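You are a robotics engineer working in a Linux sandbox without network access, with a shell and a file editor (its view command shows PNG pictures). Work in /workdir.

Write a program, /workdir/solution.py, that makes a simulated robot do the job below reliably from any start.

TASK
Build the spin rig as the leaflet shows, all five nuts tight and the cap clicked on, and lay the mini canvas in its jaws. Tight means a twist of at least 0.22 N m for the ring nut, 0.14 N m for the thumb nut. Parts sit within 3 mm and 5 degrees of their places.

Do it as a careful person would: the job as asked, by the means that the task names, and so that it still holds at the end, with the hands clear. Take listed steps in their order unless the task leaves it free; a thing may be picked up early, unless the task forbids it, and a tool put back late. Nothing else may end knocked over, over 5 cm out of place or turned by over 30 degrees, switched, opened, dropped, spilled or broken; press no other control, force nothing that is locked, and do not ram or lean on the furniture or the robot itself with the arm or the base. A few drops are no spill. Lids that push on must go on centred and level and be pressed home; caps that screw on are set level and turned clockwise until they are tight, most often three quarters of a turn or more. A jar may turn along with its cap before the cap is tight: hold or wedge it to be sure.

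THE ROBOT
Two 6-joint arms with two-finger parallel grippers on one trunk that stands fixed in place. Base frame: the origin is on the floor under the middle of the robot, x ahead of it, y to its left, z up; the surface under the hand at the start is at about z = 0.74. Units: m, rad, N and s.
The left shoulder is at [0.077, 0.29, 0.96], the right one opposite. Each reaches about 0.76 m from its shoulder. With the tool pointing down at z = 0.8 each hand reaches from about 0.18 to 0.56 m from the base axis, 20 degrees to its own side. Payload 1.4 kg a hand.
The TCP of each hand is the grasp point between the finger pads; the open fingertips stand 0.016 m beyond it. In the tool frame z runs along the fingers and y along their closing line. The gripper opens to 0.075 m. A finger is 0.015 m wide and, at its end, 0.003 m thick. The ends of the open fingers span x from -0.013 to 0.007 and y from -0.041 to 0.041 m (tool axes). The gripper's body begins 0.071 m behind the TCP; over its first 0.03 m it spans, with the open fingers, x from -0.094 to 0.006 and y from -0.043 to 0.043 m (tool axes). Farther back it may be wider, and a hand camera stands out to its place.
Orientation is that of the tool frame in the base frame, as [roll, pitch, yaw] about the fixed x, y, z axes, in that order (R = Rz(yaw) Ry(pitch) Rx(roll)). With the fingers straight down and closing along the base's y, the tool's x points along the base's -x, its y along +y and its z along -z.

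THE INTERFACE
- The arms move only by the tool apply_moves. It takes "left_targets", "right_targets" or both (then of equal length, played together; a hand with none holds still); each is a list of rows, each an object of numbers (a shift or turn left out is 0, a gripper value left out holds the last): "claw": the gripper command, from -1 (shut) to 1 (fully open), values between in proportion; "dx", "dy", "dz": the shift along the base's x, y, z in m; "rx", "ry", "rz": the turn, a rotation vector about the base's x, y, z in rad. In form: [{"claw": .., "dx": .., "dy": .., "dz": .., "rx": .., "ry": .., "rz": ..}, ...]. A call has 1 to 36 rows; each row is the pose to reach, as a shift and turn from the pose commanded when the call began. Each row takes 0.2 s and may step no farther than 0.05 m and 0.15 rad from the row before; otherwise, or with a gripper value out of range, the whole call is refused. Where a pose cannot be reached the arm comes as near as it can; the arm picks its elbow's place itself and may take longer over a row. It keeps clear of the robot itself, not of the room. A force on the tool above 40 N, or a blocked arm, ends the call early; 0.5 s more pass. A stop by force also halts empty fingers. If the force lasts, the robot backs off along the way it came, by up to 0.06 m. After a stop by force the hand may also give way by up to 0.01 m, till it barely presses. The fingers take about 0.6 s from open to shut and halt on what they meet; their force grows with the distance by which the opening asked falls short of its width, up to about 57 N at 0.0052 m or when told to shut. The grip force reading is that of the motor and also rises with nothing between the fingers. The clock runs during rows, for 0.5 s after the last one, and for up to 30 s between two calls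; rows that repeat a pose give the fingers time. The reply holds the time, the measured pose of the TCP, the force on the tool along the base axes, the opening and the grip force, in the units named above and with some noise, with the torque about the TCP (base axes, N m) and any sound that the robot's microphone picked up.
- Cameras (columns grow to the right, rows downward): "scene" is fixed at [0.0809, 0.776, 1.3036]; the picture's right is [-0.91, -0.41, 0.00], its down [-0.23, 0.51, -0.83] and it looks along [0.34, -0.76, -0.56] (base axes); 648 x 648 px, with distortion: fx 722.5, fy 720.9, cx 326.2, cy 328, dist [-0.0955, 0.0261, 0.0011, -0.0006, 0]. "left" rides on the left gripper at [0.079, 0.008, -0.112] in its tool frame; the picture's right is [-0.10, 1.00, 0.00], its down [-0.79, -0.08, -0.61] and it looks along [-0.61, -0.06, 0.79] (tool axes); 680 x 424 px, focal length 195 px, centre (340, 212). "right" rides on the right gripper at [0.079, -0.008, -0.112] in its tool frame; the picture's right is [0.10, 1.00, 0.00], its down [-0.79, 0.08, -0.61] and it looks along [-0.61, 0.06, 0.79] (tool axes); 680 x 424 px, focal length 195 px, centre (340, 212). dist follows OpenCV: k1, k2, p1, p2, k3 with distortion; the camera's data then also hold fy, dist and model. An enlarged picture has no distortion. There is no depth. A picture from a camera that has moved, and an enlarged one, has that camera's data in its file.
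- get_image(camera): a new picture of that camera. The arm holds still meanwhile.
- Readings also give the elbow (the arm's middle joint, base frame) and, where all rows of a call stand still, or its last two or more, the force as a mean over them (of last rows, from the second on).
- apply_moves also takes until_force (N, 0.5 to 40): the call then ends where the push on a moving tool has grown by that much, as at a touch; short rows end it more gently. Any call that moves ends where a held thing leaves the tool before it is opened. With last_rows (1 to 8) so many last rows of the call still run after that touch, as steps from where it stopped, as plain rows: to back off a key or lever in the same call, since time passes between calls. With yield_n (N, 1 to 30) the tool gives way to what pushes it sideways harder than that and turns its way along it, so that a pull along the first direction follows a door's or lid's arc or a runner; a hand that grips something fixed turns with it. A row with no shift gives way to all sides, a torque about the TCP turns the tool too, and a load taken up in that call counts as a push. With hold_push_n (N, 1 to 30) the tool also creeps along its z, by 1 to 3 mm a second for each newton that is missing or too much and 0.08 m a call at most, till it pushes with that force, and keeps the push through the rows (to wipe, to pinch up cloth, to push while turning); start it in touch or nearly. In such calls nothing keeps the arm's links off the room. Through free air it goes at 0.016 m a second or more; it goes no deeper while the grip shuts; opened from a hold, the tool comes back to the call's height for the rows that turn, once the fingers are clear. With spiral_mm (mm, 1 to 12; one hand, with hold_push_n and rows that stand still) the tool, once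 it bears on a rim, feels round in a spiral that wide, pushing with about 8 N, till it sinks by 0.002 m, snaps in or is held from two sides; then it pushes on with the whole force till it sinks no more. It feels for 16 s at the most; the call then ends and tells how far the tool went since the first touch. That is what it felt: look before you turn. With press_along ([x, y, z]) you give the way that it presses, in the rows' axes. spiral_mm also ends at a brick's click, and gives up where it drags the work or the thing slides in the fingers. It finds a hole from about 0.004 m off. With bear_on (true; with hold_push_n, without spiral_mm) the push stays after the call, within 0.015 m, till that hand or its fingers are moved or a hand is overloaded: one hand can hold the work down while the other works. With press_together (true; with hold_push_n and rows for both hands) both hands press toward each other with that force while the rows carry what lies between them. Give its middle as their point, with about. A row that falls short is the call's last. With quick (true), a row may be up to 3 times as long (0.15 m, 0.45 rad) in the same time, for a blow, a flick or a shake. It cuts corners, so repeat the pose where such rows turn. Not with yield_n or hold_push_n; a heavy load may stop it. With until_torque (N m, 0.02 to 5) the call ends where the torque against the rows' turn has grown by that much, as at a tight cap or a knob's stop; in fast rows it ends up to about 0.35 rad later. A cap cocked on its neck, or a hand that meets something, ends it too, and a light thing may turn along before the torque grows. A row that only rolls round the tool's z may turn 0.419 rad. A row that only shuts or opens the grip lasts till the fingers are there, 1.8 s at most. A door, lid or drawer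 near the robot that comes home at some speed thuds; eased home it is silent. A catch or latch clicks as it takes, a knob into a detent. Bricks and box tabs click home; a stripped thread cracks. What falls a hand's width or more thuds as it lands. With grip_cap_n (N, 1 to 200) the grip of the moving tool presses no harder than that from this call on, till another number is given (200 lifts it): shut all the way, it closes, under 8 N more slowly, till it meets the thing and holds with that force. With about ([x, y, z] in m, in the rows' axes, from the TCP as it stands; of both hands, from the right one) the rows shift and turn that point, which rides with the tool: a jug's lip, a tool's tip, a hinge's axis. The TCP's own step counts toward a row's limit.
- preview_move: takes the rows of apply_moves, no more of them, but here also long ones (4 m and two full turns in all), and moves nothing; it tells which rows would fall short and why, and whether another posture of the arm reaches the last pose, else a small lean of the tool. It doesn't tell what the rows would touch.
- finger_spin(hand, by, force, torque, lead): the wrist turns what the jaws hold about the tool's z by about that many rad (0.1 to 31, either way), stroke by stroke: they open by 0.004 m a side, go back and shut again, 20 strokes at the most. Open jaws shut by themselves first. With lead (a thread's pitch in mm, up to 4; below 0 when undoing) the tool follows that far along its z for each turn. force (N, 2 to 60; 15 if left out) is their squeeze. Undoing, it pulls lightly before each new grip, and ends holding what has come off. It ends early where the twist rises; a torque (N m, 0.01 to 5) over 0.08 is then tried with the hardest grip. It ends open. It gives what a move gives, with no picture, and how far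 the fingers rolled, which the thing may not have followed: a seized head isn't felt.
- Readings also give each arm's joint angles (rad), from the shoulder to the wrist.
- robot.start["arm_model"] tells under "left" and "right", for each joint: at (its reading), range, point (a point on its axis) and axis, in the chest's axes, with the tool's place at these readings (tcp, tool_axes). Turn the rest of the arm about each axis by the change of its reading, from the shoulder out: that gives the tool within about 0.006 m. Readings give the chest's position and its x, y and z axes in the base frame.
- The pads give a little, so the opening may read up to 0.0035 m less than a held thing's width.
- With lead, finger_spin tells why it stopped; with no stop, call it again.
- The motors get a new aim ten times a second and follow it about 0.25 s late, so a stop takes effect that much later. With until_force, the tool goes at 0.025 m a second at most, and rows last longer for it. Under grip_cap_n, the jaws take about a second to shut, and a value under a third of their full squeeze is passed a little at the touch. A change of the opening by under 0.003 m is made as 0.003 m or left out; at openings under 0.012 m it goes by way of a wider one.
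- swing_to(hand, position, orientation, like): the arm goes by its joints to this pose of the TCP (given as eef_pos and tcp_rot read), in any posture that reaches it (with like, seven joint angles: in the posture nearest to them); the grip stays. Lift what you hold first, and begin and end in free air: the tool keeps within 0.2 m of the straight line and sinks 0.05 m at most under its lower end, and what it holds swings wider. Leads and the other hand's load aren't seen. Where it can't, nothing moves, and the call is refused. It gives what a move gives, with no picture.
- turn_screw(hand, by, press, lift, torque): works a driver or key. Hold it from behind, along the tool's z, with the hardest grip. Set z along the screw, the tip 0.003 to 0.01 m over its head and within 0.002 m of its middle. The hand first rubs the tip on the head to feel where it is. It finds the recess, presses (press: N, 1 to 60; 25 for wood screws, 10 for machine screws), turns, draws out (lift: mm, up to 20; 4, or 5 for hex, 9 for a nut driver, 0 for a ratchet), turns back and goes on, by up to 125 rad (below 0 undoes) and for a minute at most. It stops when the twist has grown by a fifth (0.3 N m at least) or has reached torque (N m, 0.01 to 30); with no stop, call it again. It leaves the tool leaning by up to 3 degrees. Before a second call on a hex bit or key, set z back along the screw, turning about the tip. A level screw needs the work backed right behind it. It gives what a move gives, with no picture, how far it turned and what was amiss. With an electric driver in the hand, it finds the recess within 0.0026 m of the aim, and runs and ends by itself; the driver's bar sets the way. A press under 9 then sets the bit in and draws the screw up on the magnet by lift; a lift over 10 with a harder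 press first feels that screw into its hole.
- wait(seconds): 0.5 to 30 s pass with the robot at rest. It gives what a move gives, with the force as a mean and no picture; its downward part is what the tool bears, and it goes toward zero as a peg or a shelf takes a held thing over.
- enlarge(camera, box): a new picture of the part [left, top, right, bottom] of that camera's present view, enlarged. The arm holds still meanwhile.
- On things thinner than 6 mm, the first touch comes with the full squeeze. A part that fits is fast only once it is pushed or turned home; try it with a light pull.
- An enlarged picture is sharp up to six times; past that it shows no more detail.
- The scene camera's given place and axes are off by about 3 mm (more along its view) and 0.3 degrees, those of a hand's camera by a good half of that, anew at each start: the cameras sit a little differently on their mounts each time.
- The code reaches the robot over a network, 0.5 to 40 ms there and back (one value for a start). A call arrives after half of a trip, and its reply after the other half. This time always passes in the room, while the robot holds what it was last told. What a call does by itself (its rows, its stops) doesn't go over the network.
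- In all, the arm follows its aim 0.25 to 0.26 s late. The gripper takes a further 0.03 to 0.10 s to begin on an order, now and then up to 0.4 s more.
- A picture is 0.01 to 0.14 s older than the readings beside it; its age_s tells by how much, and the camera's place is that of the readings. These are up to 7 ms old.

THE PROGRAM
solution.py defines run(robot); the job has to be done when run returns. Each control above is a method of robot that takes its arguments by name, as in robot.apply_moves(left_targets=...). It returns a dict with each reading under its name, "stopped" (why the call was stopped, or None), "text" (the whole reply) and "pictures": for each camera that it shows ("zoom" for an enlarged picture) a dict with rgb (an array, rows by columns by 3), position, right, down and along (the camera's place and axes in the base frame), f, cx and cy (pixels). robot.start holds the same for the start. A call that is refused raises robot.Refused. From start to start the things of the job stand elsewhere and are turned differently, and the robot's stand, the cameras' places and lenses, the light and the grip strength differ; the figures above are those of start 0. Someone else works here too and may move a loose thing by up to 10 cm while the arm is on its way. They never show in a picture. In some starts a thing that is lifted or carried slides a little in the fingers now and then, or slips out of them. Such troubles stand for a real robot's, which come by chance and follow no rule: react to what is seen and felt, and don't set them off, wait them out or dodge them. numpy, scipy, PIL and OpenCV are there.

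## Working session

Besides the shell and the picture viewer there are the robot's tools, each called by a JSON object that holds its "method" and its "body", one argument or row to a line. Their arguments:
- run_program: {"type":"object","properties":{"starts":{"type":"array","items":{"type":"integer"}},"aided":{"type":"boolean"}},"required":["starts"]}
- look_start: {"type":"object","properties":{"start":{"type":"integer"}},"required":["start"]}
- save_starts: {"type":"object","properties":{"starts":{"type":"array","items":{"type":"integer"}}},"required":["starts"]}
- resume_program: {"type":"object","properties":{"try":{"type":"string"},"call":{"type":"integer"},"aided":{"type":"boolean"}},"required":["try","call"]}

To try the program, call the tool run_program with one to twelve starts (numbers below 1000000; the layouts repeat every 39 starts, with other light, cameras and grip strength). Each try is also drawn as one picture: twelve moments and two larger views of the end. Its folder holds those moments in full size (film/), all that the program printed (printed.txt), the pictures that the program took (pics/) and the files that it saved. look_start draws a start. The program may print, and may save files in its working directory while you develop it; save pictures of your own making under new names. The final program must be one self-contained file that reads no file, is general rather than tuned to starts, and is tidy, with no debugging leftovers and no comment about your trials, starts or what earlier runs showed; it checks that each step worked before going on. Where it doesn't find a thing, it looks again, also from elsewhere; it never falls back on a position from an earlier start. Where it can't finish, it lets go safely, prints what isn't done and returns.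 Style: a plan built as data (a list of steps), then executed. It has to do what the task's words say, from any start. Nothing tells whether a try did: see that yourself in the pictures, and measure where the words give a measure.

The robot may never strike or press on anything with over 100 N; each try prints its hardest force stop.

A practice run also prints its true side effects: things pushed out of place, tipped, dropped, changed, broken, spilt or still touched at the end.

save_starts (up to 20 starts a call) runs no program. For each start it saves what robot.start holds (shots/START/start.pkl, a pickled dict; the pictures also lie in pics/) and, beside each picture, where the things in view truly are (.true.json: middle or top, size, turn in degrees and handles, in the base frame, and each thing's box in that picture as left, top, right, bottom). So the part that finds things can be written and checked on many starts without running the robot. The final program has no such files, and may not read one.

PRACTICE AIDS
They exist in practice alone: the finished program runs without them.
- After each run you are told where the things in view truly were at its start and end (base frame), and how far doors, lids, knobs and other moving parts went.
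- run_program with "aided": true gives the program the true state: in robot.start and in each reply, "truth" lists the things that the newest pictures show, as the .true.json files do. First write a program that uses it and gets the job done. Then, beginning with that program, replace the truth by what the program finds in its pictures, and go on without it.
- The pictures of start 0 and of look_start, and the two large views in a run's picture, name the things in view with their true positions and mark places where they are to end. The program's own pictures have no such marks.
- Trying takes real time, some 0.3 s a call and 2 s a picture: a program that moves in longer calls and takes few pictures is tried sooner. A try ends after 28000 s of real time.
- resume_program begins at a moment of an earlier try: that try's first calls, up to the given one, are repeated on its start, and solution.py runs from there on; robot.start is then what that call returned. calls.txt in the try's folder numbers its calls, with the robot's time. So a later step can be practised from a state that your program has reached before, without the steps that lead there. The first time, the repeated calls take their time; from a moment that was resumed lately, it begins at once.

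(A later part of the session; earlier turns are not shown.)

```bash
cd /workdir; cat src/p_fetch.py src/p_room.py src/q_screw.py
```

```text
# ---------------------------------------------------------------- getting a part into the right hand

STAGING_COST, DIP_COST = 1.5, 7.0
ROTOR_DISC = Shape().drum(130, 52, 106)
Seat = namedtuple('Seat', 'carrier frames')
Seat.__doc__ = 'A place on the rig: the kind of part that carries it, and the poses that fill it, in the axes of that part.'
Errand = namedtuple('Errand', 'cost thing choice onward angle spots', defaults=[None, None, None, 0.0, None])
Errand.__doc__ = 'How to take a thing after turning the rotor by angle; spots are places to set it down on first, and their costs.'
NO_WAY = Errand(np.inf)


def open_seats(world, step):
    taken = [thing.frame()[:3, 3] for thing in world.all(step.kind) if thing.fitted]
    return [seat for seat in step.seats
            if all(length(carry(world.one(seat.carrier).frame(), seat.frames[0, :3, 3]) - place) > 0.009 for place in taken)]


def rate_seats(world, arm, thing, step, grasps):
    """For each grasp, open seat and pose on it, the cost of fitting the thing so."""
    goals = np.array([world.one(seat.carrier).frame() @ seat.frames for seat in open_seats(world, step)])
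    return rate_places(world, arm, thing, grasps, raised(goals, step.rest), step.catches[0] + ABOVE_ENTRY)


def rate_fitting(world, thing, step, angle):
    """For each arm and grasp, the least cost of fitting the thing with the rotor turned so."""
    with world.one(HUB).turned(angle):
        costs = {arm: rate_seats(world, arm, thing, step, GRASPS[thing.kind]).min(axis=(1, 2)) for arm in world.arms}
    if thing.kind is CANVAS:
        return {arm: np.tile((cost.reshape(len(DIPS), -1) + DIP_COST * DIPS[:, None]).min(axis=0), len(DIPS)) for arm, cost in costs.items()}
    return costs


def errand_for(world, thing, onward, angle=0.0, spots=None):
    with world.one(HUB).turned(angle):
        choice = best_pick(world, thing, onward, world.arms)
    return Errand(choice.cost + turning_cost(angle), thing, choice, onward, angle, spots) if choice else NO_WAY


def cheapest(errands, enough):
    """The first of the errands that costs no more than enough, else the cheapest."""
    best = NO_WAY
    for errand in errands:
        best = errand if errand.cost < best.cost else best
        if best.cost <= enough:
            break
    return best


def free_spots(world, thing, count):
    """Poses on the table with room round them, as near as may be to where both arms work well. The canvas goes back on its block."""
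    if thing.kind is CANVAS:
        return np.array([[world.one(RISER).frame() @ upright(0, 0, 0, yaw) @ CANVAS.usual[0] for yaw in np.arange(24) * NOTCH]])
    spots = np.array([(x, y, TABLE_Z + 0.004) for x in np.arange(0.23, 0.5, 0.015) for y in np.arange(-0.48, 0.49, 0.015)])
    radius = 0.04 if thing.kind.large else thing.shape.ball[1]
    clear = np.linalg.norm(spots[:, :2] - world.one(BASE).frame()[:2, 3], axis=1) - 0.13
    for other in world.things:
        if other.known and other is not thing and not other.fitted:
            level = spots + (other.frame()[2, 3] - TABLE_Z) * UP
            clear = np.minimum(clear, other.shape.distance(carry(inverse(other.frame()), level)))
    reaches = np.linalg.norm(spots[:, None, :2] - np.array(list(SHOULDERS.values()))[:, :2], axis=2)
    costs = reaches.max(axis=1) - 3 * np.minimum(clear - radius, 0.04) + 0.5 * np.abs(spots[:, 0] - 0.33)
    costs[clear < radius + 0.015] = np.inf
    chosen = []
    while len(chosen) < count and (costs.min() < np.inf or not chosen):
        chosen.append(spots[costs.argmin()])
        costs[np.linalg.norm(spots - chosen[-1], axis=1) < 0.07] = np.inf
    return np.array([[upright(x, y, TABLE_Z, yaw) for yaw in np.arange(12) * 2 * NOTCH] for x, y, _ in chosen])


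def stagings(world, thing, onward, turns):
    """Errands that take a thing to a place from which it can go on, whichever way the rotor stands."""
    grasps, spots = GRASPS[thing.kind], free_spots(world, thing, 8)
    with world.sparing(ROTOR_DISC, world.one(BASE).frame()):
        holding = {arm: rate_places(world, arm, thing, grasps, spots, STANDOFF) for arm in world.arms}
    own = np.array([grasp.cost for grasp in grasps])
    after = np.min([(holding[arm] + (onward[arm] + own)[:, None, None]).min(axis=0) for arm in world.arms], axis=0)
    if len(spins(thing.kind)) > 4:
        after[:] = after.min(axis=1, keepdims=True)
    totals = {arm: (holding[arm] + after).min(axis=(1, 2)) + STAGING_COST for arm in world.arms}
    return (errand_for(world, thing, totals, angle, (spots, after)) for angle in turns)


def leanings(kind, grasp):
    """How a grasp stands to the table when its thing does so upright, or leaning so little that it falls onto its foot."""
    skin, middle, axis = kind.shape.skin(0.004), kind.shape.ball[0], grasp.tool[:3, 1]
    half = (skin @ np.cross(axis, UP)).max()
    most = min(0.6 * np.arctan2(half, middle[2]), np.arcsin(min(0.012 / half, 1)))
    for flip, share in itertools.product((0, np.pi) if kind in REVERSIBLE else (0,), (0, 0.5, -0.5, 1, -1)):
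        rotation = turn((flip + share * most) * unit(axis * (1, 1, 0)))
        yield grasp._replace(tool=pose(-(skin @ rotation[2]).min() * UP, rotation) @ grasp.tool, cost=3 * abs(share))


def set_down(world, arm, spots, extra=0.0):
    """Sets the held thing down in the best of these poses."""
    thing = arm.held
    grasps = [as_held(arm)] if thing.kind is CANVAS else list(leanings(thing.kind, as_held(arm)))
    costs = rate_places(world, arm, thing, grasps, spots, STANDOFF) + extra + np.array([[[grasp.cost]] for grasp in grasps])
    if costs.min() == np.inf:
        raise NoRoom('there is no place to set the %s down' % thing.kind.name)
    way, *spot = np.unravel_index(costs.argmin(), costs.shape)
    goal = spots[tuple(spot)] @ grasps[way].tool @ thing.local
    LOG('set down', goal[:3, 3] * 1000, costs.min(), way)

    def tool(height):
        return raised(goal, height) @ inverse(thing.local)
    go_before(world, arm, tool(0.04))
    watch_held(world, arm)
    glide(arm, tool(grasps[way].hover + 0.008), 0.008)
    glide(arm, tool(grasps[way].hover - 0.003), 0.003, free=False)
    place = upright(*thing.middle()[:2], spots[0, 0, 2, 3], yaw_of(thing.frame()))
    let_go(arm)
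    thing.found(place)
    inspect(world, arm, thing)


def carry_out(world, errand):
    return pick(world, errand.thing, errand.choice, errand.onward).arm


def loose_things(world, kind):
    """The things of a kind that lie about, as far as they are known."""
    loose = [thing for thing in world.all(kind) if not thing.fitted]
    if not any(thing.known for thing in loose):
        survey(world, loose[:1])
    if not any(thing.known for thing in loose):
        raise Trouble('no %s was found' % kind.name)
    return [thing for thing in loose if thing.known]


def best_errand(world, step):
    """The best way to fetch a part for the step: straight, after a turn of the rotor, or by way of another place."""
    things = loose_things(world, step.kind)
    turns = free_turns(world) if world.one(HUB).fitted else [0.0]
    turns = [angle for angle in turns if abs(angle) < 3.5 * NOTCH or round(angle / NOTCH) % 2 == 0]
    fitting = lru_cache(None)(lambda angle: rate_fitting(world, things[0], step, angle))
    best = cheapest((cheapest([errand_for(world, thing, fitting(angle), angle) for thing in things], 0) for angle in turns), FAIR_COST)
    LOG('direct', best.cost, best.angle / DEG)
    if best.cost > BEARABLE_COST and step.kind is not CANVAS:
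        onward = {arm: np.min([fitting(angle)[arm] + turning_cost(angle) for angle in turns], axis=0) for arm in world.arms}
        staged = (errand for thing in things for errand in stagings(world, thing, onward, turns[:7]))
        best = cheapest(itertools.chain([best], staged), BEARABLE_COST)
        LOG('staged', best.cost, best.angle / DEG)
    return best


def fetch(world, step):
    """Takes a part for the step with a hand that can fit it, and tells that arm."""
    for arm in world.arms:
        if arm.held:
            watch_held(world, arm)
            return arm
    for _ in range(6):
        errand = best_errand(world, step)
        if errand is NO_WAY:
            break
        if errand.angle:
            turn_rotor(world, errand.angle)
        elif errand.spots:
            set_down(world, carry_out(world, errand), *errand.spots)
        else:
            return carry_out(world, errand)
    raise NoRoom('the %s cannot be brought to its seat' % step.kind.name)


def best_mating(world, arm, step):
    """Chooses the seat for the held part."""
    seats, costs = open_seats(world, step), rate_seats(world, arm, arm.held, step, [as_held(arm)])[0]
    LOG('place cost', costs.min())
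    if costs.min() == np.inf:
        raise NoRoom('the %s cannot be fitted as it is held' % step.kind.name)
    seat, way = np.unravel_index(costs.argmin(), costs.shape)
    return Mating(world, arm, world.one(seats[seat].carrier), seats[seat].frames[way], step.catches)


def best_laying(world, arm, step):
    """Chooses how the held canvas comes down: as level as the arm can hold it, else with its far side first."""
    hub, grasp, options = world.one(HUB), as_held(arm), []
    ahead = unit(grasp.tool[:3, 2] * (1, 1, 0))
    for seat, dip in itertools.product(step.seats[0].frames, np.arange(0, 19, 2) * DEG):
        tilted = seat @ pose(0.075 * np.abs(ahead).max() * np.sin(dip) * UP, turn(dip * np.cross(UP, ahead)))
        cost = rate_places(world, arm, arm.held, [grasp], (hub.frame() @ tilted)[None], step.catches[0] + ABOVE_ENTRY)[0, 0]
        options.append((cost + 0.6 * DIP_COST * dip, seat, tilted))
    cost, seat, tilted = min(options, key=lambda option: option[0])
    LOG('lay cost', cost, angle_between(UP, tilted[:3, 2]) / DEG)
    if cost == np.inf:
        raise NoRoom('the canvas cannot be laid as it is held')
    return Mating(world, arm, hub, tilted, step.catches), seat
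# ---------------------------------------------------------------- making room for the rig

COLUMN = Shape().drum(80, 0, 10).drum(29, 10, 60).drum(11, 60, 92)
ROTOR_CROSS = Shape().block(-130, 130, -17, 17, 52, 106).block(-17, 17, -130, 130, 52, 106)
COLLAR_GRASPS = pinches(36, 14, 0, range(0, 360, 15), 55)
CLEAR_OF_PLATFORM, MOST_SLIDE = 0.315, 0.036


def move_aside(world, shape, frames):
    """Moves those small parts aside that this shape, in most of these poses, would put out of the hands' reach."""
    for thing in world.things:
        if thing.known and not thing.fitted and thing.kind in GRASPS and not thing.kind.large:
            anyhow, later = {arm: np.zeros(len(GRASPS[thing.kind])) for arm in world.arms}, []
            for frame in frames:
                with world.sparing(shape, frame):
                    later.append(errand_for(world, thing, anyhow).cost)
            if np.median(later) > max(BEARABLE_COST, errand_for(world, thing, anyhow).cost + 1):
                errand = cheapest(stagings(world, thing, anyhow, [0.0]), 0)
                LOG('make room', thing.kind.name, later, errand.cost)
                if errand.cost < min(later) + STAGING_COST:
                    set_down(world, carry_out(world, errand), *errand.spots)


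def best_slide(world):
    """The shift that takes the base so far from the robot that the bars can turn past its platform."""
    base = world.one(BASE)
    lack = CLEAR_OF_PLATFORM - base.frame()[0, 3]
    if lack <= 0 or world.base_slid:
        return np.zeros(3)
    shifts = np.array([(x, y, 0) for x in np.arange(0, 0.04, 0.005) for y in np.arange(-0.03, 0.031, 0.005) if np.hypot(x, y) < MOST_SLIDE])
    solids = [(thing.shape, thing.frame(), 0.0) for thing in world.things if thing.known and thing is not base]
    free = room([Mover(base.shape, np.array([shifted(base.frame(), shift) for shift in shifts]), 0.008, 0.0)], solids, False)
    return shifts[np.argmax(np.minimum(shifts[:, 0], lack + 0.008) + 2 * np.minimum(free, 0.012) + 0.1 * free - 0.05 * np.abs(shifts[:, 1]))]


def slide_base(world, shift):
    """Takes the base by its collar and slides it."""
    base, choices = world.one(BASE), []
    for arm in world.arms:
        costs = (rate_grasps(arm, base.frame()[None], COLLAR_GRASPS, obstacles(world, arm), STANDOFF)
                 + rate_grasps(arm, shifted(base.frame(), shift)[None], COLLAR_GRASPS, obstacles(world, arm, [base]), STANDOFF))
        choices += [Choice(cost + grasp.cost, arm, grasp) for cost, grasp in zip(costs[:, 0], COLLAR_GRASPS)]
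    cost, arm, grasp, _ = min(choices, key=lambda choice: choice.cost)
    LOG('slide base', shift * 1000, arm.side, cost)
    if cost < np.inf:
        go_before(world, arm, backed(base.frame() @ grasp.tool, STANDOFF))
        grip(world, arm, base, grasp)
        before, world.base_slid = arm.frame(), True
        for lift in (0.004, 0):
            glide(arm, shifted(before, shift + lift * UP), 0.004, free=False)
            LOG('  slid', gap(arm.frame(), before) * ([1000] * 3 + [57.3] * 3), arm.force)
        base.local = shifted(base.local, gap(arm.frame(), before)[:3] * (1, 1, 0))
        base.doubt(doubts(4, 0, 0, 0))
        let_go(arm)
        inspect(world, arm, base)
        LOG('  base at', base.frame()[:3, 3] * 1000)


def make_room_for_column(world, step):
    move_aside(world, COLUMN, [shifted(world.one(BASE).frame(), best_slide(world))])
    if best_slide(world).any():
        slide_base(world, best_slide(world))


def make_room_for_rotor(world, step):
    move_aside(world, ROTOR_CROSS, [world.one(HUB).frame() @ upright(0, 0, -HUB_SEAT * MM, yaw * DEG) for yaw in (0, 30, 60)])
# ---------------------------------------------------------------- tightening nuts

AMPLE_TWIST = 0.13
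SPIN_GRASPS = {RING_NUT: pinches(36, 3, force=45)[0], THUMB_NUT: pinches(19.6, 4.2, force=55)[0]}
HOLDS = [grasp for sign in (-1, 1) for grasp in pinches(30, 0, sign * 116, (90 + 90 * sign,), 30, pitches=(64, 58, 52, 45, 35))
         + pinches(6, 13, sign * 113, range(0, 360, 20), 30, 1.0, (64, 55, 45))]
SPINNING_HAND = Shape().drum(45, 0, 45).drum(80, 45, 71).drum(112, 71, 160).drum(85, 160, 260)
Window = namedtuple('Window', 'cost arm grasp angle')
Window.__doc__ = 'A grasp from which a hand can roll clockwise by angle.'


def height_over_seat(nut, step):
    return nut.local[2, 3] - step.seats[0].frames[0, 2, 3]


def best_window(world, arm, nut):
    """The best stroke that an arm can make on a nut."""
    grasp, turns = SPIN_GRASPS[nut.kind], np.array([upright(0, 0, 0, -i * NOTCH) for i in range(24)])
    costs = rate_grasps(arm, nut.frame() @ turns, [grasp], obstacles(world, arm, [nut]), 0.0)[0]
    return min((Window(np.roll(costs, -first)[:count + 1].max() + 24 / count, arm, grasp._replace(tool=turns[first] @ grasp.tool), count * NOTCH)
                for first in range(24) for count in range(3, 15)), key=lambda window: window.cost)


def best_hold(world, arm):
    """The best way for an arm to hold the end of a bar, if it can out of the way of a hand at the middle, and that bar."""
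    bars = [world.one(kind) for kind in BARS]
    frames, solids = np.array([bar.frame() for bar in bars]), obstacles(world, arm)
    spinning = [(SPINNING_HAND, world.one(RING_NUT).frame(), 0.006)]
    costs = np.minimum(rate_grasps(arm, frames, HOLDS, solids + spinning, 0.0), rate_grasps(arm, frames, HOLDS, solids, 0.0) + 3)
    costs += [[grasp.cost] for grasp in HOLDS]
    grasp, bar = np.unravel_index(costs.argmin(), costs.shape)
    return Choice(costs.min(), arm, HOLDS[grasp]), bars[bar]


def ready_to_spin(world, nut):
    """Turns the rotor to where a hand works well on the nut, with the other hand holding a bar if the nut is the middle one."""
    def cost(arm, angle):
        with world.one(HUB).turned(angle):
            holding = best_hold(world, arm.partner)[0].cost if nut.kind is RING_NUT else 0
            return best_window(world, arm, nut).cost + holding + turning_cost(angle)
    turns = [angle for angle in free_turns(world) if nut.kind is not RING_NUT or abs(angle) < 0.8]
    least, angle, side = min((cost(arm, angle), angle, side) for angle in turns for side, arm in enumerate(world.arms))
    LOG('spin', side, least, angle / DEG)
    if least == np.inf:
        raise NoRoom('the %s cannot be turned where it is' % nut.kind.name)
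    if angle:
        turn_rotor(world, angle)
    arm = world.arms[side]
    if nut.kind is RING_NUT:
        choice, bar = best_hold(world, arm.partner)
        if choice.cost == np.inf:
            raise NoRoom('the rotor cannot be held')
        go_before(world, choice.arm, backed(bar.frame() @ choice.grasp.tool, STANDOFF))
        grip(world, choice.arm, bar, choice.grasp)
    window = best_window(world, arm, nut)
    if window.cost == np.inf:
        raise NoRoom('there is no room to turn the %s' % nut.kind.name)
    return window


def stroke(arm, nut, angle, step):
    """Turns a gripped nut clockwise, at the last in small steps. Tells whether the wrist felt it to be tight."""
    axis, start = nut.frame(), arm.frame()
    starting = height_over_seat(nut, step) > step.rest - 0.001
    friction = arm.friction.terms[5, 2] * STIFFNESS[5]
    ran = roll(arm, axis, -angle, np.r_[-step.pitch * angle / (2 * np.pi) * UP, 0, 0, 0], rest=1, free=False,
               bend=arm.bend_for(-1.0 * starting * UP, nut.middle()), until_torque=0.1)
    done, held, twists = 2 - wrap(yaw_of(arm.frame() @ inverse(start)) + 2), inverse(axis) @ arm.frame(), [0, 0]
    LOG('  stroke %.0f of %.0f' % (done / DEG, angle / DEG), 'Tz %.2f %.2f' % (arm.torque[2], friction), 'h %.1f' % (1000 * height_over_seat(nut, step)))
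    for more in np.arange(2 * DEG, 0 if ran else min(angle - done, 40 * DEG), 2 * DEG):
        checked(arm, arm.follow(arm.joints_for(axis @ upright(0, 0, 0, -more) @ held)[None], rest=1, free=False))
        twists.append(arm.torque[2] - friction)
        if min(twists[-2:]) > step.twist + AMPLE_TWIST:
            break
    LOG('    twist', np.round(twists, 2).tolist()) if not ran else None
    return sorted(twists)[-2] > step.twist + (AMPLE_TWIST if len(twists) < 18 else AMPLE_TWIST / 2)


def roll_back(world, window, nut):
    """Rolls the open hand back to where its stroke begins, and centres it on the nut."""
    arm, tool = window.arm, window.grasp.tool

    def behind():
        return wrap(yaw_of(nut.frame() @ tool @ inverse(arm.frame())) - 2) + 2

    def centred(angle):
        return nut.frame() @ upright(0, 0, 0, -angle) @ tool
    if length(gap(centred(behind()), arm.frame())[:2]) > 0.004:
        inspect(world, arm, nut)
    axis = pose(carry(arm.frame(), inverse(tool)[:3, 3]), arm.frame()[:3, :3] @ centred(behind())[:3, :3].T @ nut.frame()[:3, :3])
    checked(arm, roll(arm, axis, behind(), gap(nut.frame(), axis)))
    short = behind()
    close_in(world, arm, nut, lambda: centred(short), 0.0016)
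    return window.angle - short


def tighten(world, step, nut):
    """Runs a nut down its thread, stroke by stroke, till it is tight."""
    window = ready_to_spin(world, nut)
    arm, angle, turned = window.arm, window.angle, 0.0
    go_before(world, arm, backed(nut.frame() @ window.grasp.tool, STANDOFF))
    check_seat(world, arm, nut, step.catches[0] - height_over_seat(nut, step))
    reach_round(world, arm, nut, window.grasp)
    while not nut.tight:
        if angle < 2 * NOTCH or turned > 2 * np.pi * (step.rest / step.pitch + 2):
            raise Trouble('the %s does not come down' % nut.kind.name)
        shut_on(arm, nut, window.grasp.force)
        nut.tight, turned = stroke(arm, nut, angle, step), turned + angle
        arm.open_to(window.grasp.width + 2 * FINGER_GAP)
        nut.local[2, 3] -= np.clip(height_over_seat(nut, step), 0, step.pitch * angle / (2 * np.pi))
        nut.doubt(doubts(0, 0.4, 0, 0))
        if not nut.tight:
            angle = roll_back(world, window, nut)
    for hand in (arm, arm.partner):
        if hand.grasp:
            let_go(hand)
    world.settle_rotor()
    inspect(world, arm, nut)
    LOG('TIGHT', turned / 2 / np.pi, 1000 * height_over_seat(nut, step))
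    if height_over_seat(nut, step) > 0.002:
        nut.tight = False
        raise Trouble('the %s stuck above its seat' % nut.kind.name)
```

```bash
cd /workdir; cat src/z_plan.py src/i_find.py dev/hooks.py; cat dev/full.sh dev/res.sh
```

```text
# ---------------------------------------------------------------- the plan

def take_stock(world, step):
    """Finds the base and the parts."""
    if not world.one(BASE).known:
        for arm in world.arms:
            find_camera(world, arm)
    survey(world, [thing for thing in world.things if thing.kind in KIT])
    if not world.one(BASE).known:
        raise Trouble('the base was not found')


def slip_on(world, step):
    mating = best_mating(world, fetch(world, step), step)
    with suppress(Dropped):
        mating.start()
        mating.sink(step.rest + as_held(mating.arm).hover)
    mating.leave(step.rest)


def screw_on(world, step):
    def slack_nuts():
        return [nut for nut in world.all(step.kind) if nut.fitted and not nut.tight]
    if not slack_nuts():
        slip_on(world, step)
    CHECKPOINT(world)
    tighten(world, step, slack_nuts()[0])


def click_on(world, step):
    mating = best_mating(world, fetch(world, step), step)
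    mating.start()
    mating.arm.heard = ''
    mating.feel_height()
    mating.sink(step.rest)
    if not mating.press():
        raise Trouble('the %s did not click' % step.kind.name)
    mating.leave()


def lay_in(world, step):
    arm = fetch(world, step)
    mating, seat = best_laying(world, arm, step)
    mating.start()
    mating.sink(step.rest)
    drop = gap(seat @ as_held(arm).tool, mating.seat @ as_held(arm).tool)[2]
    open_hand(arm)
    glide(arm, raised(arm.frame(), drop), 0.004)
    mating.seat = seat
    mating.leave()


def stand_back(world, step):
    free_hands(world, keep=False)
    for arm in world.arms:
        park(world, arm)


class Step:
    """One thing to do with a part. It may catch at heights above its seat and comes to rest at another, all in mm."""

    def __init__(self, action, kind=None, seats=(), catches=(), rest=0.0, pitch=0.0, twist=0.0):
        self.action, self.kind, self.seats, self.twist = action, kind, seats, twist
        self.catches, self.rest, self.pitch = np.multiply(catches, MM), rest * MM, pitch * MM

    def __str__(self):
        return self.action.__name__.replace('_', ' ') + (' (%s)' % self.kind.name if self.kind else '')


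def on(carrier, z, x=0.0, yaws=range(0, 360, 15)):
    return [Seat(carrier, np.array([upright(x * MM, 0, z * MM, yaw * DEG) for yaw in yaws]))]


JAW_SEATS = [seat for bar in BARS for x, yaw in ((92.7, 0), (-92.7, 180)) for seat in on(bar, 10, x, [yaw])]
STUD_SEATS = [seat for bar in BARS for x in (113, -113) for seat in on(bar, 15.5, x)]
STAND_BACK = Step(stand_back)
PLAN = [
    Step(take_stock),
    Step(make_room_for_column),
    Step(slip_on, WASHER, on(BASE, 30), (62, 56)),
    Step(slip_on, CAGE, on(BASE, 35), (57, 51)),
    Step(slip_on, WASHER, on(BASE, 41), (51, 45)),
    Step(slip_on, BUSH, on(BASE, 46), (46, 40)),
    Step(slip_on, SLEEVE, on(BASE, 10), (82, 36, 20)),
    Step(slip_on, HUB, on(BASE, HUB_SEAT), (46, 38)),
    Step(make_room_for_rotor),
    Step(slip_on, LOWER_BAR, on(HUB, 8, yaws=(0, 180)), (38, 31, 6)),
    Step(slip_on, UPPER_BAR, on(LOWER_BAR, 0, yaws=(90, -90)), (33, 26, 5)),
    Step(slip_on, WIDE_WASHER, on(HUB, 18), (28, 21)),
    Step(screw_on, RING_NUT, on(HUB, 22), (24, 17.5), rest=4.5, pitch=1.5, twist=0.22),
    Step(click_on, CAP, on(BASE, 86), (6,), rest=1.5),
    *[Step(slip_on, JAW, JAW_SEATS, (17, 5))] * 4,
    *[Step(screw_on, THUMB_NUT, STUD_SEATS, (11.5,), rest=6, pitch=1, twist=0.14)] * 4,
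    Step(lay_in, CANVAS, on(HUB, 46, yaws=range(0, 360, 90)), (12,)),
]


# ---------------------------------------------------------------- carrying out the plan

ATTEMPTS = 6


def free_hands(world, keep):
    """Takes both hands into free air. What they hold is put down, unless it is to be kept."""
    for arm in world.arms:
        back_off(world, arm)
    world.settle_rotor()
    for arm in world.arms:
        if arm.held and not keep:
            set_down(world, arm, free_spots(world, arm.held, 8))


def accomplish(world, step):
    """Tries a step till it has worked, keeping less distance each time that there was no room. Tells whether it has."""
    caution = 1.0
    for attempt in range(ATTEMPTS):
        for arm in world.arms:
            arm.caution = caution
        try:
            if attempt:
                free_hands(world, keep=step.kind is CANVAS or bool(step.seats) and attempt % 2)
            step.action(world, step)
            return True
        except (Trouble, world.robot.Refused) as trouble:
            print('%s: %s' % (step, trouble))
            LOG('TROUBLE', TRACE())
            CHECKPOINT(world)
            caution *= 0.45 if isinstance(trouble, NoRoom) else 1
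    return False


def execute(world, steps):
    """Goes through the steps as far as they work, clears the hands and tells what is left."""
    left = list(itertools.dropwhile(lambda step: accomplish(world, step), steps))
    accomplish(world, STAND_BACK)
    print('Not done: ' + '; '.join(map(str, left)) if left else 'The spin rig is built and the canvas lies in its jaws.')


def run(robot):
    execute(World(robot), PLAN)
# ---------------------------------------------------------------- finding things anywhere on the table

WHOLE_TABLE = ((0.08, -0.66), (0.98, 0.72))
Guess = namedtuple('Guess', 'merit kind frame')


class Shot:
    """A picture with the pose of its camera and what stood in its way."""

    def __init__(self, world, arm, view):
        self.arm, self.stance, self.view, self.camera = arm, arm.stance(), view, arm.camera.frame()
        self.blockers = world.blockers(arm, [world.one(BOARD)])

    @cached_property
    def open_sight(self):
        """For each pixel, whether it can show the table."""
        rows, columns = np.mgrid[2:self.view.height:4, 2:self.view.width:4]
        rays = self.view.rays(np.c_[columns.ravel(), rows.ravel()])
        depth = (self.camera[2, 3] - TABLE_Z) / np.maximum(-rays @ self.camera[2, :3], 0.1)
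        free = unhidden(rays * 0.9 * depth[:, None], [item for item in self.blockers if item[0].ball[1] > 0.02])
        free = cv2.erode(free.reshape(rows.shape).astype(np.uint8), np.ones((3, 3), np.uint8), borderValue=0)
        return cv2.resize(free.astype(np.float32), (self.view.width, self.view.height))


class Sweep:
    """Lays pictures onto level planes over the table and slides the outlines of shapes across the edges there."""

    def __init__(self, shots, cell, area=WHOLE_TABLE):
        self.shots, self.cell, self.corner = shots, cell, np.array(area[0])
        self.grid = np.stack(np.meshgrid(*[np.arange(a, b, cell) for a, b in zip(*area)], indexing='ij'), axis=-1)
        self.planes, self.responses = {}, {}

    def plane(self, height):
        """The edges at a height above the table, as the cosine and sine of twice their direction."""
        if height not in self.planes:
            total, weights = np.zeros(self.grid.shape, np.float32), np.full(self.grid.shape[:2], 0.1, np.float32)
            points = np.dstack([self.grid, np.full(self.grid.shape[:2], TABLE_Z + height)]).astype(np.float32)
            for shot in self.shots:
                back, rise = inverse(shot.camera).astype(np.float32), shot.camera[2, 3] - TABLE_Z - height
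                seen = points @ back[:3, :3].T + back[:3, 3]
                view = shot.view.level(int(np.log2(max(self.cell * shot.view.focal / max(rise, 0.05), 1))))
                grain = seen[..., 2] / shot.view.focal * np.sqrt(np.sqrt(np.einsum('ijk,ijk->ij', seen, seen)) / max(rise, 0.01))
                weight = sample(shot.open_sight, shot.view.project(seen)) * (seen[..., 2] > 0.03) / (1 + (grain / self.cell) ** 4)
                flat = sample(view.tone, view.project(seen))
                along_x, along_y = cv2.Sobel(flat, -1, 0, 1, scale=1 / 8), cv2.Sobel(flat, -1, 1, 0, scale=1 / 8)
                xx, yy, xy = (np.einsum('ijk,ijk->ij', a, b) for a, b in ((along_x, along_x), (along_y, along_y), (along_x, along_y)))
                share = weight / (xx + yy + 7.0 ** 2)
                total += np.dstack([(xx - yy) * share, 2 * xy * share])
                weights += weight
            self.planes[height] = total / weights[..., None]
        return self.planes[height]

    def response(self, shape, frame):
        """How well the level edges of a shape, standing so over the origin, are met at each place."""
        eye = carry(inverse(frame), (0, 0, 0.6))
        points, ways = shape.edges(eye, self.cell)
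        keep = ~shape.hides(eye, points, -0.15 * MM) & (np.abs(ways @ frame[2, :3]) < 0.6)
        points, ways = carry(frame, points[keep]), ways[keep] @ frame[:3, :3].T
        double = 2 * np.arctan2(ways[:, 0], -ways[:, 1])
        heights = np.round(points[:, 2] / (2 * self.cell)) * 2 * self.cell
        half = int(np.abs(points[:, :2]).max() / self.cell) + 1
        cells = np.round(points[:, :2] / self.cell).astype(int) + half
        total = np.zeros(self.grid.shape[:2], np.float32)
        for height in np.unique(heights):
            for channel, part in enumerate((np.cos(double), np.sin(double))):
                kernel = np.zeros((2 * half + 1,) * 2, np.float32)
                np.add.at(kernel, tuple(cells[heights == height].T), part[heights == height] / len(points))
                total += cv2.filter2D(self.plane(round(height, 4))[..., channel], -1, kernel, borderType=cv2.BORDER_CONSTANT)
        return total

    def vacant(self, things):
        """Which cells are under none of these things."""
        points = np.dstack([self.grid, np.full(self.grid.shape[:2], TABLE_Z)]).reshape(-1, 3)
        free = np.ones(len(points), bool)
        for thing in things:
            if not thing.fitted:
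                near = np.linalg.norm(points - thing.middle(), axis=1) < thing.shape.ball[1] + 0.06
                level = points[near] + (thing.frame()[2, 3] + 0.003 - TABLE_Z) * UP
                free[near] &= thing.shape.distance(carry(inverse(thing.frame()), level)) > 0.004
        return free.reshape(self.grid.shape[:2])

    def best_responses(self, kind, rest):
        """For each cell the best response of a thing that lies in this way, and the turn that gives it."""
        key = kind, rest.tobytes()
        if key not in self.responses:
            span = kind.period if abs(rest[2, 2]) > 0.99 else 2 * np.pi
            notch = (2 if kind.large and kind is not STAND else 3.5) * self.cell / kind.shape.ball[1]
            yaws = np.linspace(0, span, max(int(span / notch), 1), endpoint=False)
            best, best_yaw = np.full(self.grid.shape[:2], -1, np.float32), np.zeros(self.grid.shape[:2], np.float32)
            for yaw in yaws[np.cos(yaws) > 0.8] if kind is STAND else yaws:
                response = self.response(kind.shape, upright(0, 0, 0, yaw) @ rest)
                best_yaw[response > best] = yaw
                best = np.maximum(best, response)
            self.responses[key] = best, best_yaw
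        return self.responses[key]

    def guesses(self, kind, rest, count, vacant):
        """The likeliest places of a thing that lies on the table in this way."""
        best, best_yaw = self.best_responses(kind, rest)
        if kind is STAND:
            vacant = vacant & (self.grid[..., 0] > 0.45) & (np.abs(self.grid[..., 1]) < 0.33)
        else:
            vacant = vacant & (np.linalg.norm(np.abs(self.grid) - SHOULDERS['left'][:2], axis=2) < 0.77)
        found, best = [], best * vacant
        for _ in range(count):
            cell = np.unravel_index(best.argmax(), best.shape)
            found.append(Guess(best[cell], kind, upright(*self.grid[cell], TABLE_Z, best_yaw[cell]) @ rest))
            best[np.sum((self.grid - self.grid[cell]) ** 2, axis=2) < min(0.8 * kind.shape.ball[1], 0.04) ** 2] = -1
        return [guess for guess in found if guess.merit > 0.06]


def tint(shots, shape, frame):
    """The colour of a thing against the table round it: its red, its blue and its brightness, as logarithms."""
    skin = shape.skin(max(shape.ball[1] / 12, 1.5 * MM))
    around = np.linspace(0, 2 * np.pi, 24)
    around = carry(frame, shape.ball[0]) * (1, 1, 0) + np.c_[np.cos(around), np.sin(around), 0 * around] * (shape.ball[1] + 0.015) + TABLE_Z * UP
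    tints = []
    for shot in shots:
        back = inverse(shot.camera)
        colours = []
        for seen, own in ((carry(back @ frame, skin), -0.3 * MM), (carry(back, around), 0)):
            seen = seen[shot.view.holds(shot.view.project(seen)) & (seen[:, 2] > 0.03)]
            seen = seen[unhidden(seen, [(shape, back @ frame, own)] + shot.blockers)]
            if len(seen) > 5:
                logs = np.log(sample(shot.view.rgb, shot.view.project(seen)[None])[0] + 10.0)
                colours.append(np.median(np.c_[logs[:, 0] - logs[:, 1], logs[:, 2] - logs[:, 1], logs[:, 1]], axis=0))
        if len(colours) == 2:
            tints.append(colours[0] - colours[1])
    return np.median(tints, axis=0) if tints else np.zeros(3)


def polish(shots, guess, sigma, rng):
    """Fits a guess to the pictures that show it best: its pose, the share of its edges that are met, and those pictures."""
    shape, sights = guess.kind.shape, []
    for shot in shots:
        frame = inverse(shot.camera) @ guess.frame
        if frame[2, 3] > 0.05 and (shape.ball[1] > 0.1 or shot.view.holds(shot.view.project(frame[:3, 3]))):
            term = Term(shot.view, shape, frame, [item for item in shot.blockers if may_cover(shape, frame, *item[:2])])
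            sights.append((len(visible_edges(term)[0]), term, shot))
    sights = [sight for sight in sorted(sights, key=lambda sight: -sight[0])[:3] if sight[0] >= 14]
    if not sights:
        return guess.frame, 0.0, []
    _, terms, shots = zip(*sights)
    slopes = np.vstack([block_diag(shot.camera[:3, :3].T, shot.camera[:3, :3].T) for shot in shots])
    cov = slopes * sigma ** 2 @ slopes.T + np.diag(np.tile(doubts(0.9, 0.9, 0.15, 0.15) ** 2, len(terms)))
    start = None
    if shape.ball[1] > 0.07 or sigma[3] > 5 * DEG:
        start = cov[:, :6] @ np.linalg.solve(cov[:6, :6], search_edges(terms[0], cov[:6, :6], rng, 400))
    fit = fit_edges(terms, cov, ((0, 4), (0, 3), (0, 2), (0, 2)), start)
    change = sigma ** 2 * (slopes.T @ np.linalg.solve(cov, fit.steps.ravel()))
    return nudged(guess.frame, change), fit.support @ fit.counts / max(fit.counts.sum(), 1), shots


def colour_misfit(colour, tints):
    """How badly the tints of a thing go with the colour that it should have."""
    red, blue, bright = tints
    excess = {'any': [0], 'grey': [0.08 - blue, red - 0.05], 'white': [0.03 - blue, -0.5 * bright],
              'dark': [0.5 * (bright + 0.35), -blue, red - 0.15], 'blue': [0.25 - blue], 'red': [0.3 - red, -0.3 - blue],
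              'yellow': [blue + 0.1, red - 0.35, 0.3 * (-0.7 - bright)], 'bronze': [0.08 - red, blue + 0.03, red - 0.5]}[colour]
    return 1.5 * np.sum(np.maximum(excess, 0))


def overlap(a, frame_a, b, frame_b):
    """Whether two shapes cannot both be there."""
    if length(carry(frame_a, a.ball[0]) - carry(frame_b, b.ball[0])) > a.ball[1] + b.ball[1]:
        return False
    if a.ball[1] > b.ball[1]:
        return overlap(b, frame_b, a, frame_a)
    points = carry(frame_a, a.skin(0.004))
    shadow = points * (1, 1, 0) + (TABLE_Z + 0.003) * UP
    return any(np.mean(b.distance(carry(inverse(frame_b), spots)) < 0.001) > 0.25 for spots in (points, shadow))


def candidates(sweep, kind, rests, vacant, rng):
    """Guesses of where things of a kind lie, each fitted to the pictures and rated anew."""
    for rest in rests:
        for guess in sweep.guesses(kind, rest, kind.count + 6, vacant):
            starts, sigma = [guess.frame], kind.doubts_at(guess.frame, 5)
            if kind is STAND:
                starts, sigma = [guess.frame @ pose((0, y, 0)) for y in (-0.1, 0, 0.1)], np.array([0.012, 0.04, 0, 0, 0, 0.05])
            for start in starts:
                frame, support, shots = polish(sweep.shots, guess._replace(frame=start), sigma, rng)
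                yield Guess(support + 0.4 * guess.merit - colour_misfit(kind.colour, tint(shots, kind.shape, frame)), kind, frame)


def share_out(things, guesses, least):
    """Gives things one place each, so that the merits of their guesses add up to the most."""
    places = []
    for guess in sorted(guesses, key=lambda guess: -guess.merit):
        rivals = next((rivals for rivals in places if overlap(guess.kind.shape, guess.frame, rivals[0].kind.shape, rivals[0].frame)), None)
        if rivals:
            rivals.append(guess)
        else:
            places.append([guess])
    offers = [[next((guess for guess in rivals if guess.kind is thing.kind), Guess(least, None, None)) for rivals in places] for thing in things]
    merits = np.reshape([guess.merit for row in offers for guess in row], (len(things), len(places)))
    for row, column in zip(*linear_sum_assignment(merits, maximize=True)):
        if offers[row][column].kind:
            things[row].found(offers[row][column].frame)


def census(world, shots, wanted, area=WHOLE_TABLE, fallen=False, least=0.75):
    """Looks in the shots for the wanted things, the large ones first, and takes the likeliest places for theirs."""
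    for cell, large in ((0.006, True), (0.002, False)):
        sweep, guesses = Sweep(shots, cell, area), True
        while guesses:
            missing = [thing for thing in wanted if not thing.known and thing.kind.large == large]
            there = [thing for thing in world.things if thing.known and thing.kind is not BOARD]
            vacant = sweep.vacant(there)
            guesses = [guess for kind in dict.fromkeys(thing.kind for thing in missing)
                       for guess in candidates(sweep, kind, kind.usual + kind.fallen * fallen, vacant, world.rng)
                       if guess.merit > least and not any(overlap(kind.shape, guess.frame, other.shape, other.frame()) for other in there)]
            share_out(missing, guesses, least)


def find_supports(world, shots):
    """Finds the board by the washers that lie on it, and takes the riser to be under the canvas."""
    board, riser, canvas = world.one(BOARD), world.one(RISER), world.one(CANVAS)
    if canvas.known and not riser.known:
        riser.found(upright(*canvas.frame()[:2, 3]))
    places = np.array([thing.middle()[:2] for thing in world.things if thing.known and thing.kind.on_rib(thing.frame())])
    if not board.known and len(places):
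        sweep = Sweep(shots, 0.003, (places.min(axis=0) - 0.2, places.max(axis=0) + 0.2))
        near = np.linalg.norm(sweep.grid - np.median(places, axis=0), axis=2) < 0.09

        def rating(guess):
            on_board = carry(inverse(guess.frame), np.c_[places, np.zeros(len(places))])
            return guess.merit + 0.2 * np.sum((np.abs(on_board[:, :1] - RIBS * MM).min(axis=1) < 0.014) & (np.abs(on_board[:, 1]) < 0.025))
        board.found(max(candidates(sweep, BOARD, BOARD.usual, near, world.rng), key=rating).frame)
"""development hooks: log + overlays + checkpoints"""
import os
os.environ['OMP_NUM_THREADS']=os.environ['OPENBLAS_NUM_THREADS']='1'
import sys,time,pickle,types,glob
import numpy as np,cv2
cv2.setNumThreads(1)
np.set_printoptions(suppress=True,linewidth=200,precision=1)
def module():
    m=types.ModuleType('sol');sys.modules['sol']=m
    for f in sorted(glob.glob('/workdir/src/*.py')): exec(compile(open(f).read(),f,'exec'),m.__dict__)
    return m
class Rob:
    """counts calls and logs odd replies"""
    def __init__(s,r,log,n=0): s.cost={};s.r,s.start,s.Refused,s.n,s.t,s.log,s.last=r,r.start,r.Refused,n,0,log,None
    def __getattr__(s,k):
        f=getattr(s.r,k)
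        def g(**a):
            t0=time.time();rep=f(**a);s.n+=1;c=s.cost.setdefault(k,np.zeros(3));c+=(1,time.time()-t0,rep.get('time_s',s.t)-s.t);s.t=rep.get('time_s',s.t);s.last=rep
            if rep.get('stopped') or 'out of reach' in rep['text'] or 'heard' in rep or k in('finger_spin',) or 'hold_push_n' in a:
                s.log('  !',k,{x:v for x,v in a.items() if 'targets' not in x},' | '.join(l for l in rep['text'].splitlines() if not l.startswith(('left_','right_','chest','time_s','left joints','right joints')))[:600])
            return rep
        return g
def install(m,robot,n=0):
    f=open('log.txt','a',buffering=1);os.makedirs('ov',exist_ok=True)
    def log(*a): print('[%d %.0fs c%.0f]'%(R.n,R.t,time.process_time()),*a,file=f)
    R=Rob(robot,log,n);m.LOG=log;m.CHECKPOINT=lambda w,x=None:save(m,w,str(R.n),R.index if x is None else x);m.TRACE=tb;R.index=0
    os.system('cp -r /workdir/src .')
    acc=m.accomplish
    def acc2(w,step):
        log('STEP',R.index,step);m.CHECKPOINT(w);ok=acc(w,step);R.index+=1
        if not ok: log('FAILED',step)
        if step is m.STAND_BACK: log('COST',R.cost)
        return ok
    m.accomplish=acc2
    sight=m.World.sight
    def sight2(w,arm,views,bodies,*a,**k):
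        sg=sight(w,arm,views,bodies,*a,**k);nv=len(views);st=sg.fit.steps
        nm=lambda b:b.kind.name.split()[-1] if hasattr(b,'kind') else 'fing'
        if sys._getframe(1).f_code.co_name!='refit': log('  see',arm.side[0],' '.join('%s:%.2f/%d:%.1f'%(nm(b),sg.support[b],sg.count[b],1000*m.length(st[i*nv,:3])) for i,b in enumerate(bodies)))
        if sys._getframe(1).f_code.co_name=='refit': return sg
        ims=[];fr=[m.nudged(t.frame,s) for t,s in zip(sg.terms,st)]
        for j,v in enumerate(views):
            im=v.rgb[:,:,::-1].copy()
            for i in range(j,len(sg.terms),nv):
                t=sg.terms[i];oth=[(sg.terms[o].shape,fr[o],-.00015) for o in range(j,len(sg.terms),nv) if o!=i]
                for p in m.visible_edges(m.Term(v,t.shape,fr[i],t.blockers+oth),7)[1]: cv2.circle(im,tuple(np.round(p*16).astype(int)),12,(0,0,255) if sg.fit.support[i]>.5 else (255,0,255),-1,cv2.LINE_AA,4)
            ims.append(im)
        cv2.imwrite('ov/%04d.jpg'%R.n,np.hstack([cv2.resize(i,(round(i.shape[1]*424/i.shape[0]),424)) for i in ims]),[1,88])
        return sg
    m.World.sight=sight2
    follow=m.Arm.follow;lf=open('lags.txt','a',buffering=1)
    def follow2(a,path,*x,**k):
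        b=a.motors;done=follow(a,path,*x,**k)
        if done and k.get('free',True) and k.get('rest',2): print(a.side,len(path),*np.round(np.r_[a.motors,a.motors-b,m.solve_joints(a.side,a.command)-a.motors,path[-1]-path[max(-4,-len(path))],a.joints()-path[-1]],4),file=lf)
        return done
    m.Arm.follow=follow2
    obs=m.Mating.observe
    def obs2(mt):
        obs(mt);t=R.last.get('truth') or []
        if isinstance(t,dict): t=t['things']
        b=mt.world.one(m.BASE);tb=[x for x in t if x['name']=='round rig base']
        if tb: R.tb=np.array(tb[0]['centre'])
        if t and 'tb' in R.__dict__:
            p=mt.thing.middle()-b.middle()+R.tb;x=min(t,key=lambda x:np.linalg.norm(x['centre']-p));log('    bias',mt.thing.kind.name,(p-x['centre'])*1000,'tilt',x['tilt'],'gauge %.3f'%mt.world.gauges[mt.thing.shape].share)
    m.Mating.observe=obs2
    return R
class P(pickle.Pickler):
    def persistent_id(s,o): return s.ids.get(id(o))
class U(pickle.Unpickler):
    def persistent_load(s,k): return s.objs[k]
def shared(m,R):
    o={'robot':R}
    for k,v in m.__dict__.items():
        if isinstance(v,m.Kind): o[k]=v;o[k+'.shape']=v.shape
    for s in m.FINGERS: o['F%d'%s]=m.FINGERS[s]
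    return o
def save(m,w,tag,extra=None):
    R=w.robot;p=P(open('state_%s.pkl'%tag,'wb'));p.ids={id(v):k for k,v in shared(m,R).items()};p.dump((w,R.n,extra))
def restore(m,R,path):
    u=U(open(path,'rb'));u.objs=shared(m,R);w,n,extra=u.load();R.n=n;w.spared=[];w.gauges=getattr(w,'gauges',None) or {k.shape:m.Gauge(w.belief,k.shape) for k in m.KIT+m.FURNITURE};[setattr(a,'friction',m.Friction()) for a in w.arms if not hasattr(a,'friction')];[setattr(a,'caution',1.0) for a in w.arms];[setattr(t,'tight',False) for t in w.things if not hasattr(t,'tight')];w.arms[0].partner,w.arms[1].partner=w.arms[::-1];return w,extra
def truth(R,*names):
    t=R.last.get('truth') or []
    if isinstance(t,dict): t=t['things']
    return 'TRUE '+'; '.join('%s %s yaw %s tilt %s'%(x['name'],np.round(np.array(x['centre'])*1000),x.get('yaw'),x.get('tilt')) for x in t if any(n in x['name'] for n in names))
def scene_zoom(R,point,name,half=22):
    p=R.start['pictures'].get('scene') or R.get_image(camera='scene')['pictures']['scene']
    d=np.array(point)-p['position'];z=d@p['along'];x,y=d@p['right']/z,d@p['down']/z;k=1-0.0955*(x*x+y*y);u,v=p['cx']+p['f']*x*k,p['cy']+p['f']*y*k
    im=R.enlarge(camera='scene',box=[int(u-54),int(v-54),int(u+54),int(v+54)])['pictures']['zoom']['rgb'];c=im.shape[0]//2;h=half*6
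    cv2.imwrite('ov/s_%s.jpg'%name,cv2.resize(im[c-h:c+h,c-h:c+h,::-1],(440,440),interpolation=cv2.INTER_CUBIC))
def tb():
    import traceback
    t,e,b=sys.exc_info();return 'EXC %r @ '%e+' '.join('%s:%d'%(f.name,f.lineno) for f in traceback.extract_tb(b)[1:])
def near(R,p,r=0.05):
    t=R.last.get('truth') or []
    if isinstance(t,dict): t=t['things']
    return 'TRUE '+'; '.join('%s %s y%d t%s'%(x['name'].split()[-1],np.round(np.array(x['centre'])*1000).astype(int),x.get('yaw'),x.get('tilt')) for x in t if np.linalg.norm(x['centre']-p)<r)
#!/bin/bash
# usage: full.sh [last plan index]  -> dev solution that runs the plan from the start
cat > /workdir/solution.py <<EOT
import sys; sys.path.insert(0,'/workdir/dev')
import hooks
m=hooks.module()
def run(robot):
    R=hooks.install(m,robot);w=m.World(R)
    try: m.execute(w,m.PLAN[:${1}])
    except Exception: m.LOG('CRASH',hooks.tb());m.CHECKPOINT(w)
    m.LOG('END')
EOT
#!/bin/bash
# usage: res.sh RUNDIR CALL [last index] [prelude] -> dev solution that goes on with the plan from a checkpoint
d=$(ls -d /workdir/runs/$1*|head -1)
cat > /workdir/solution.py <<EOT
import sys; sys.path.insert(0,'/workdir/dev')
import hooks
m=hooks.module()
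def run(robot):
    R=hooks.install(m,robot);w,R.index=hooks.restore(m,R,'$d/state_$2.pkl')
    try:
        ${4:-pass}
        m.execute(w,m.PLAN[R.index:${3}])
    except Exception: m.LOG('CRASH',hooks.tb());m.CHECKPOINT(w)
    m.LOG('END')
EOT
```

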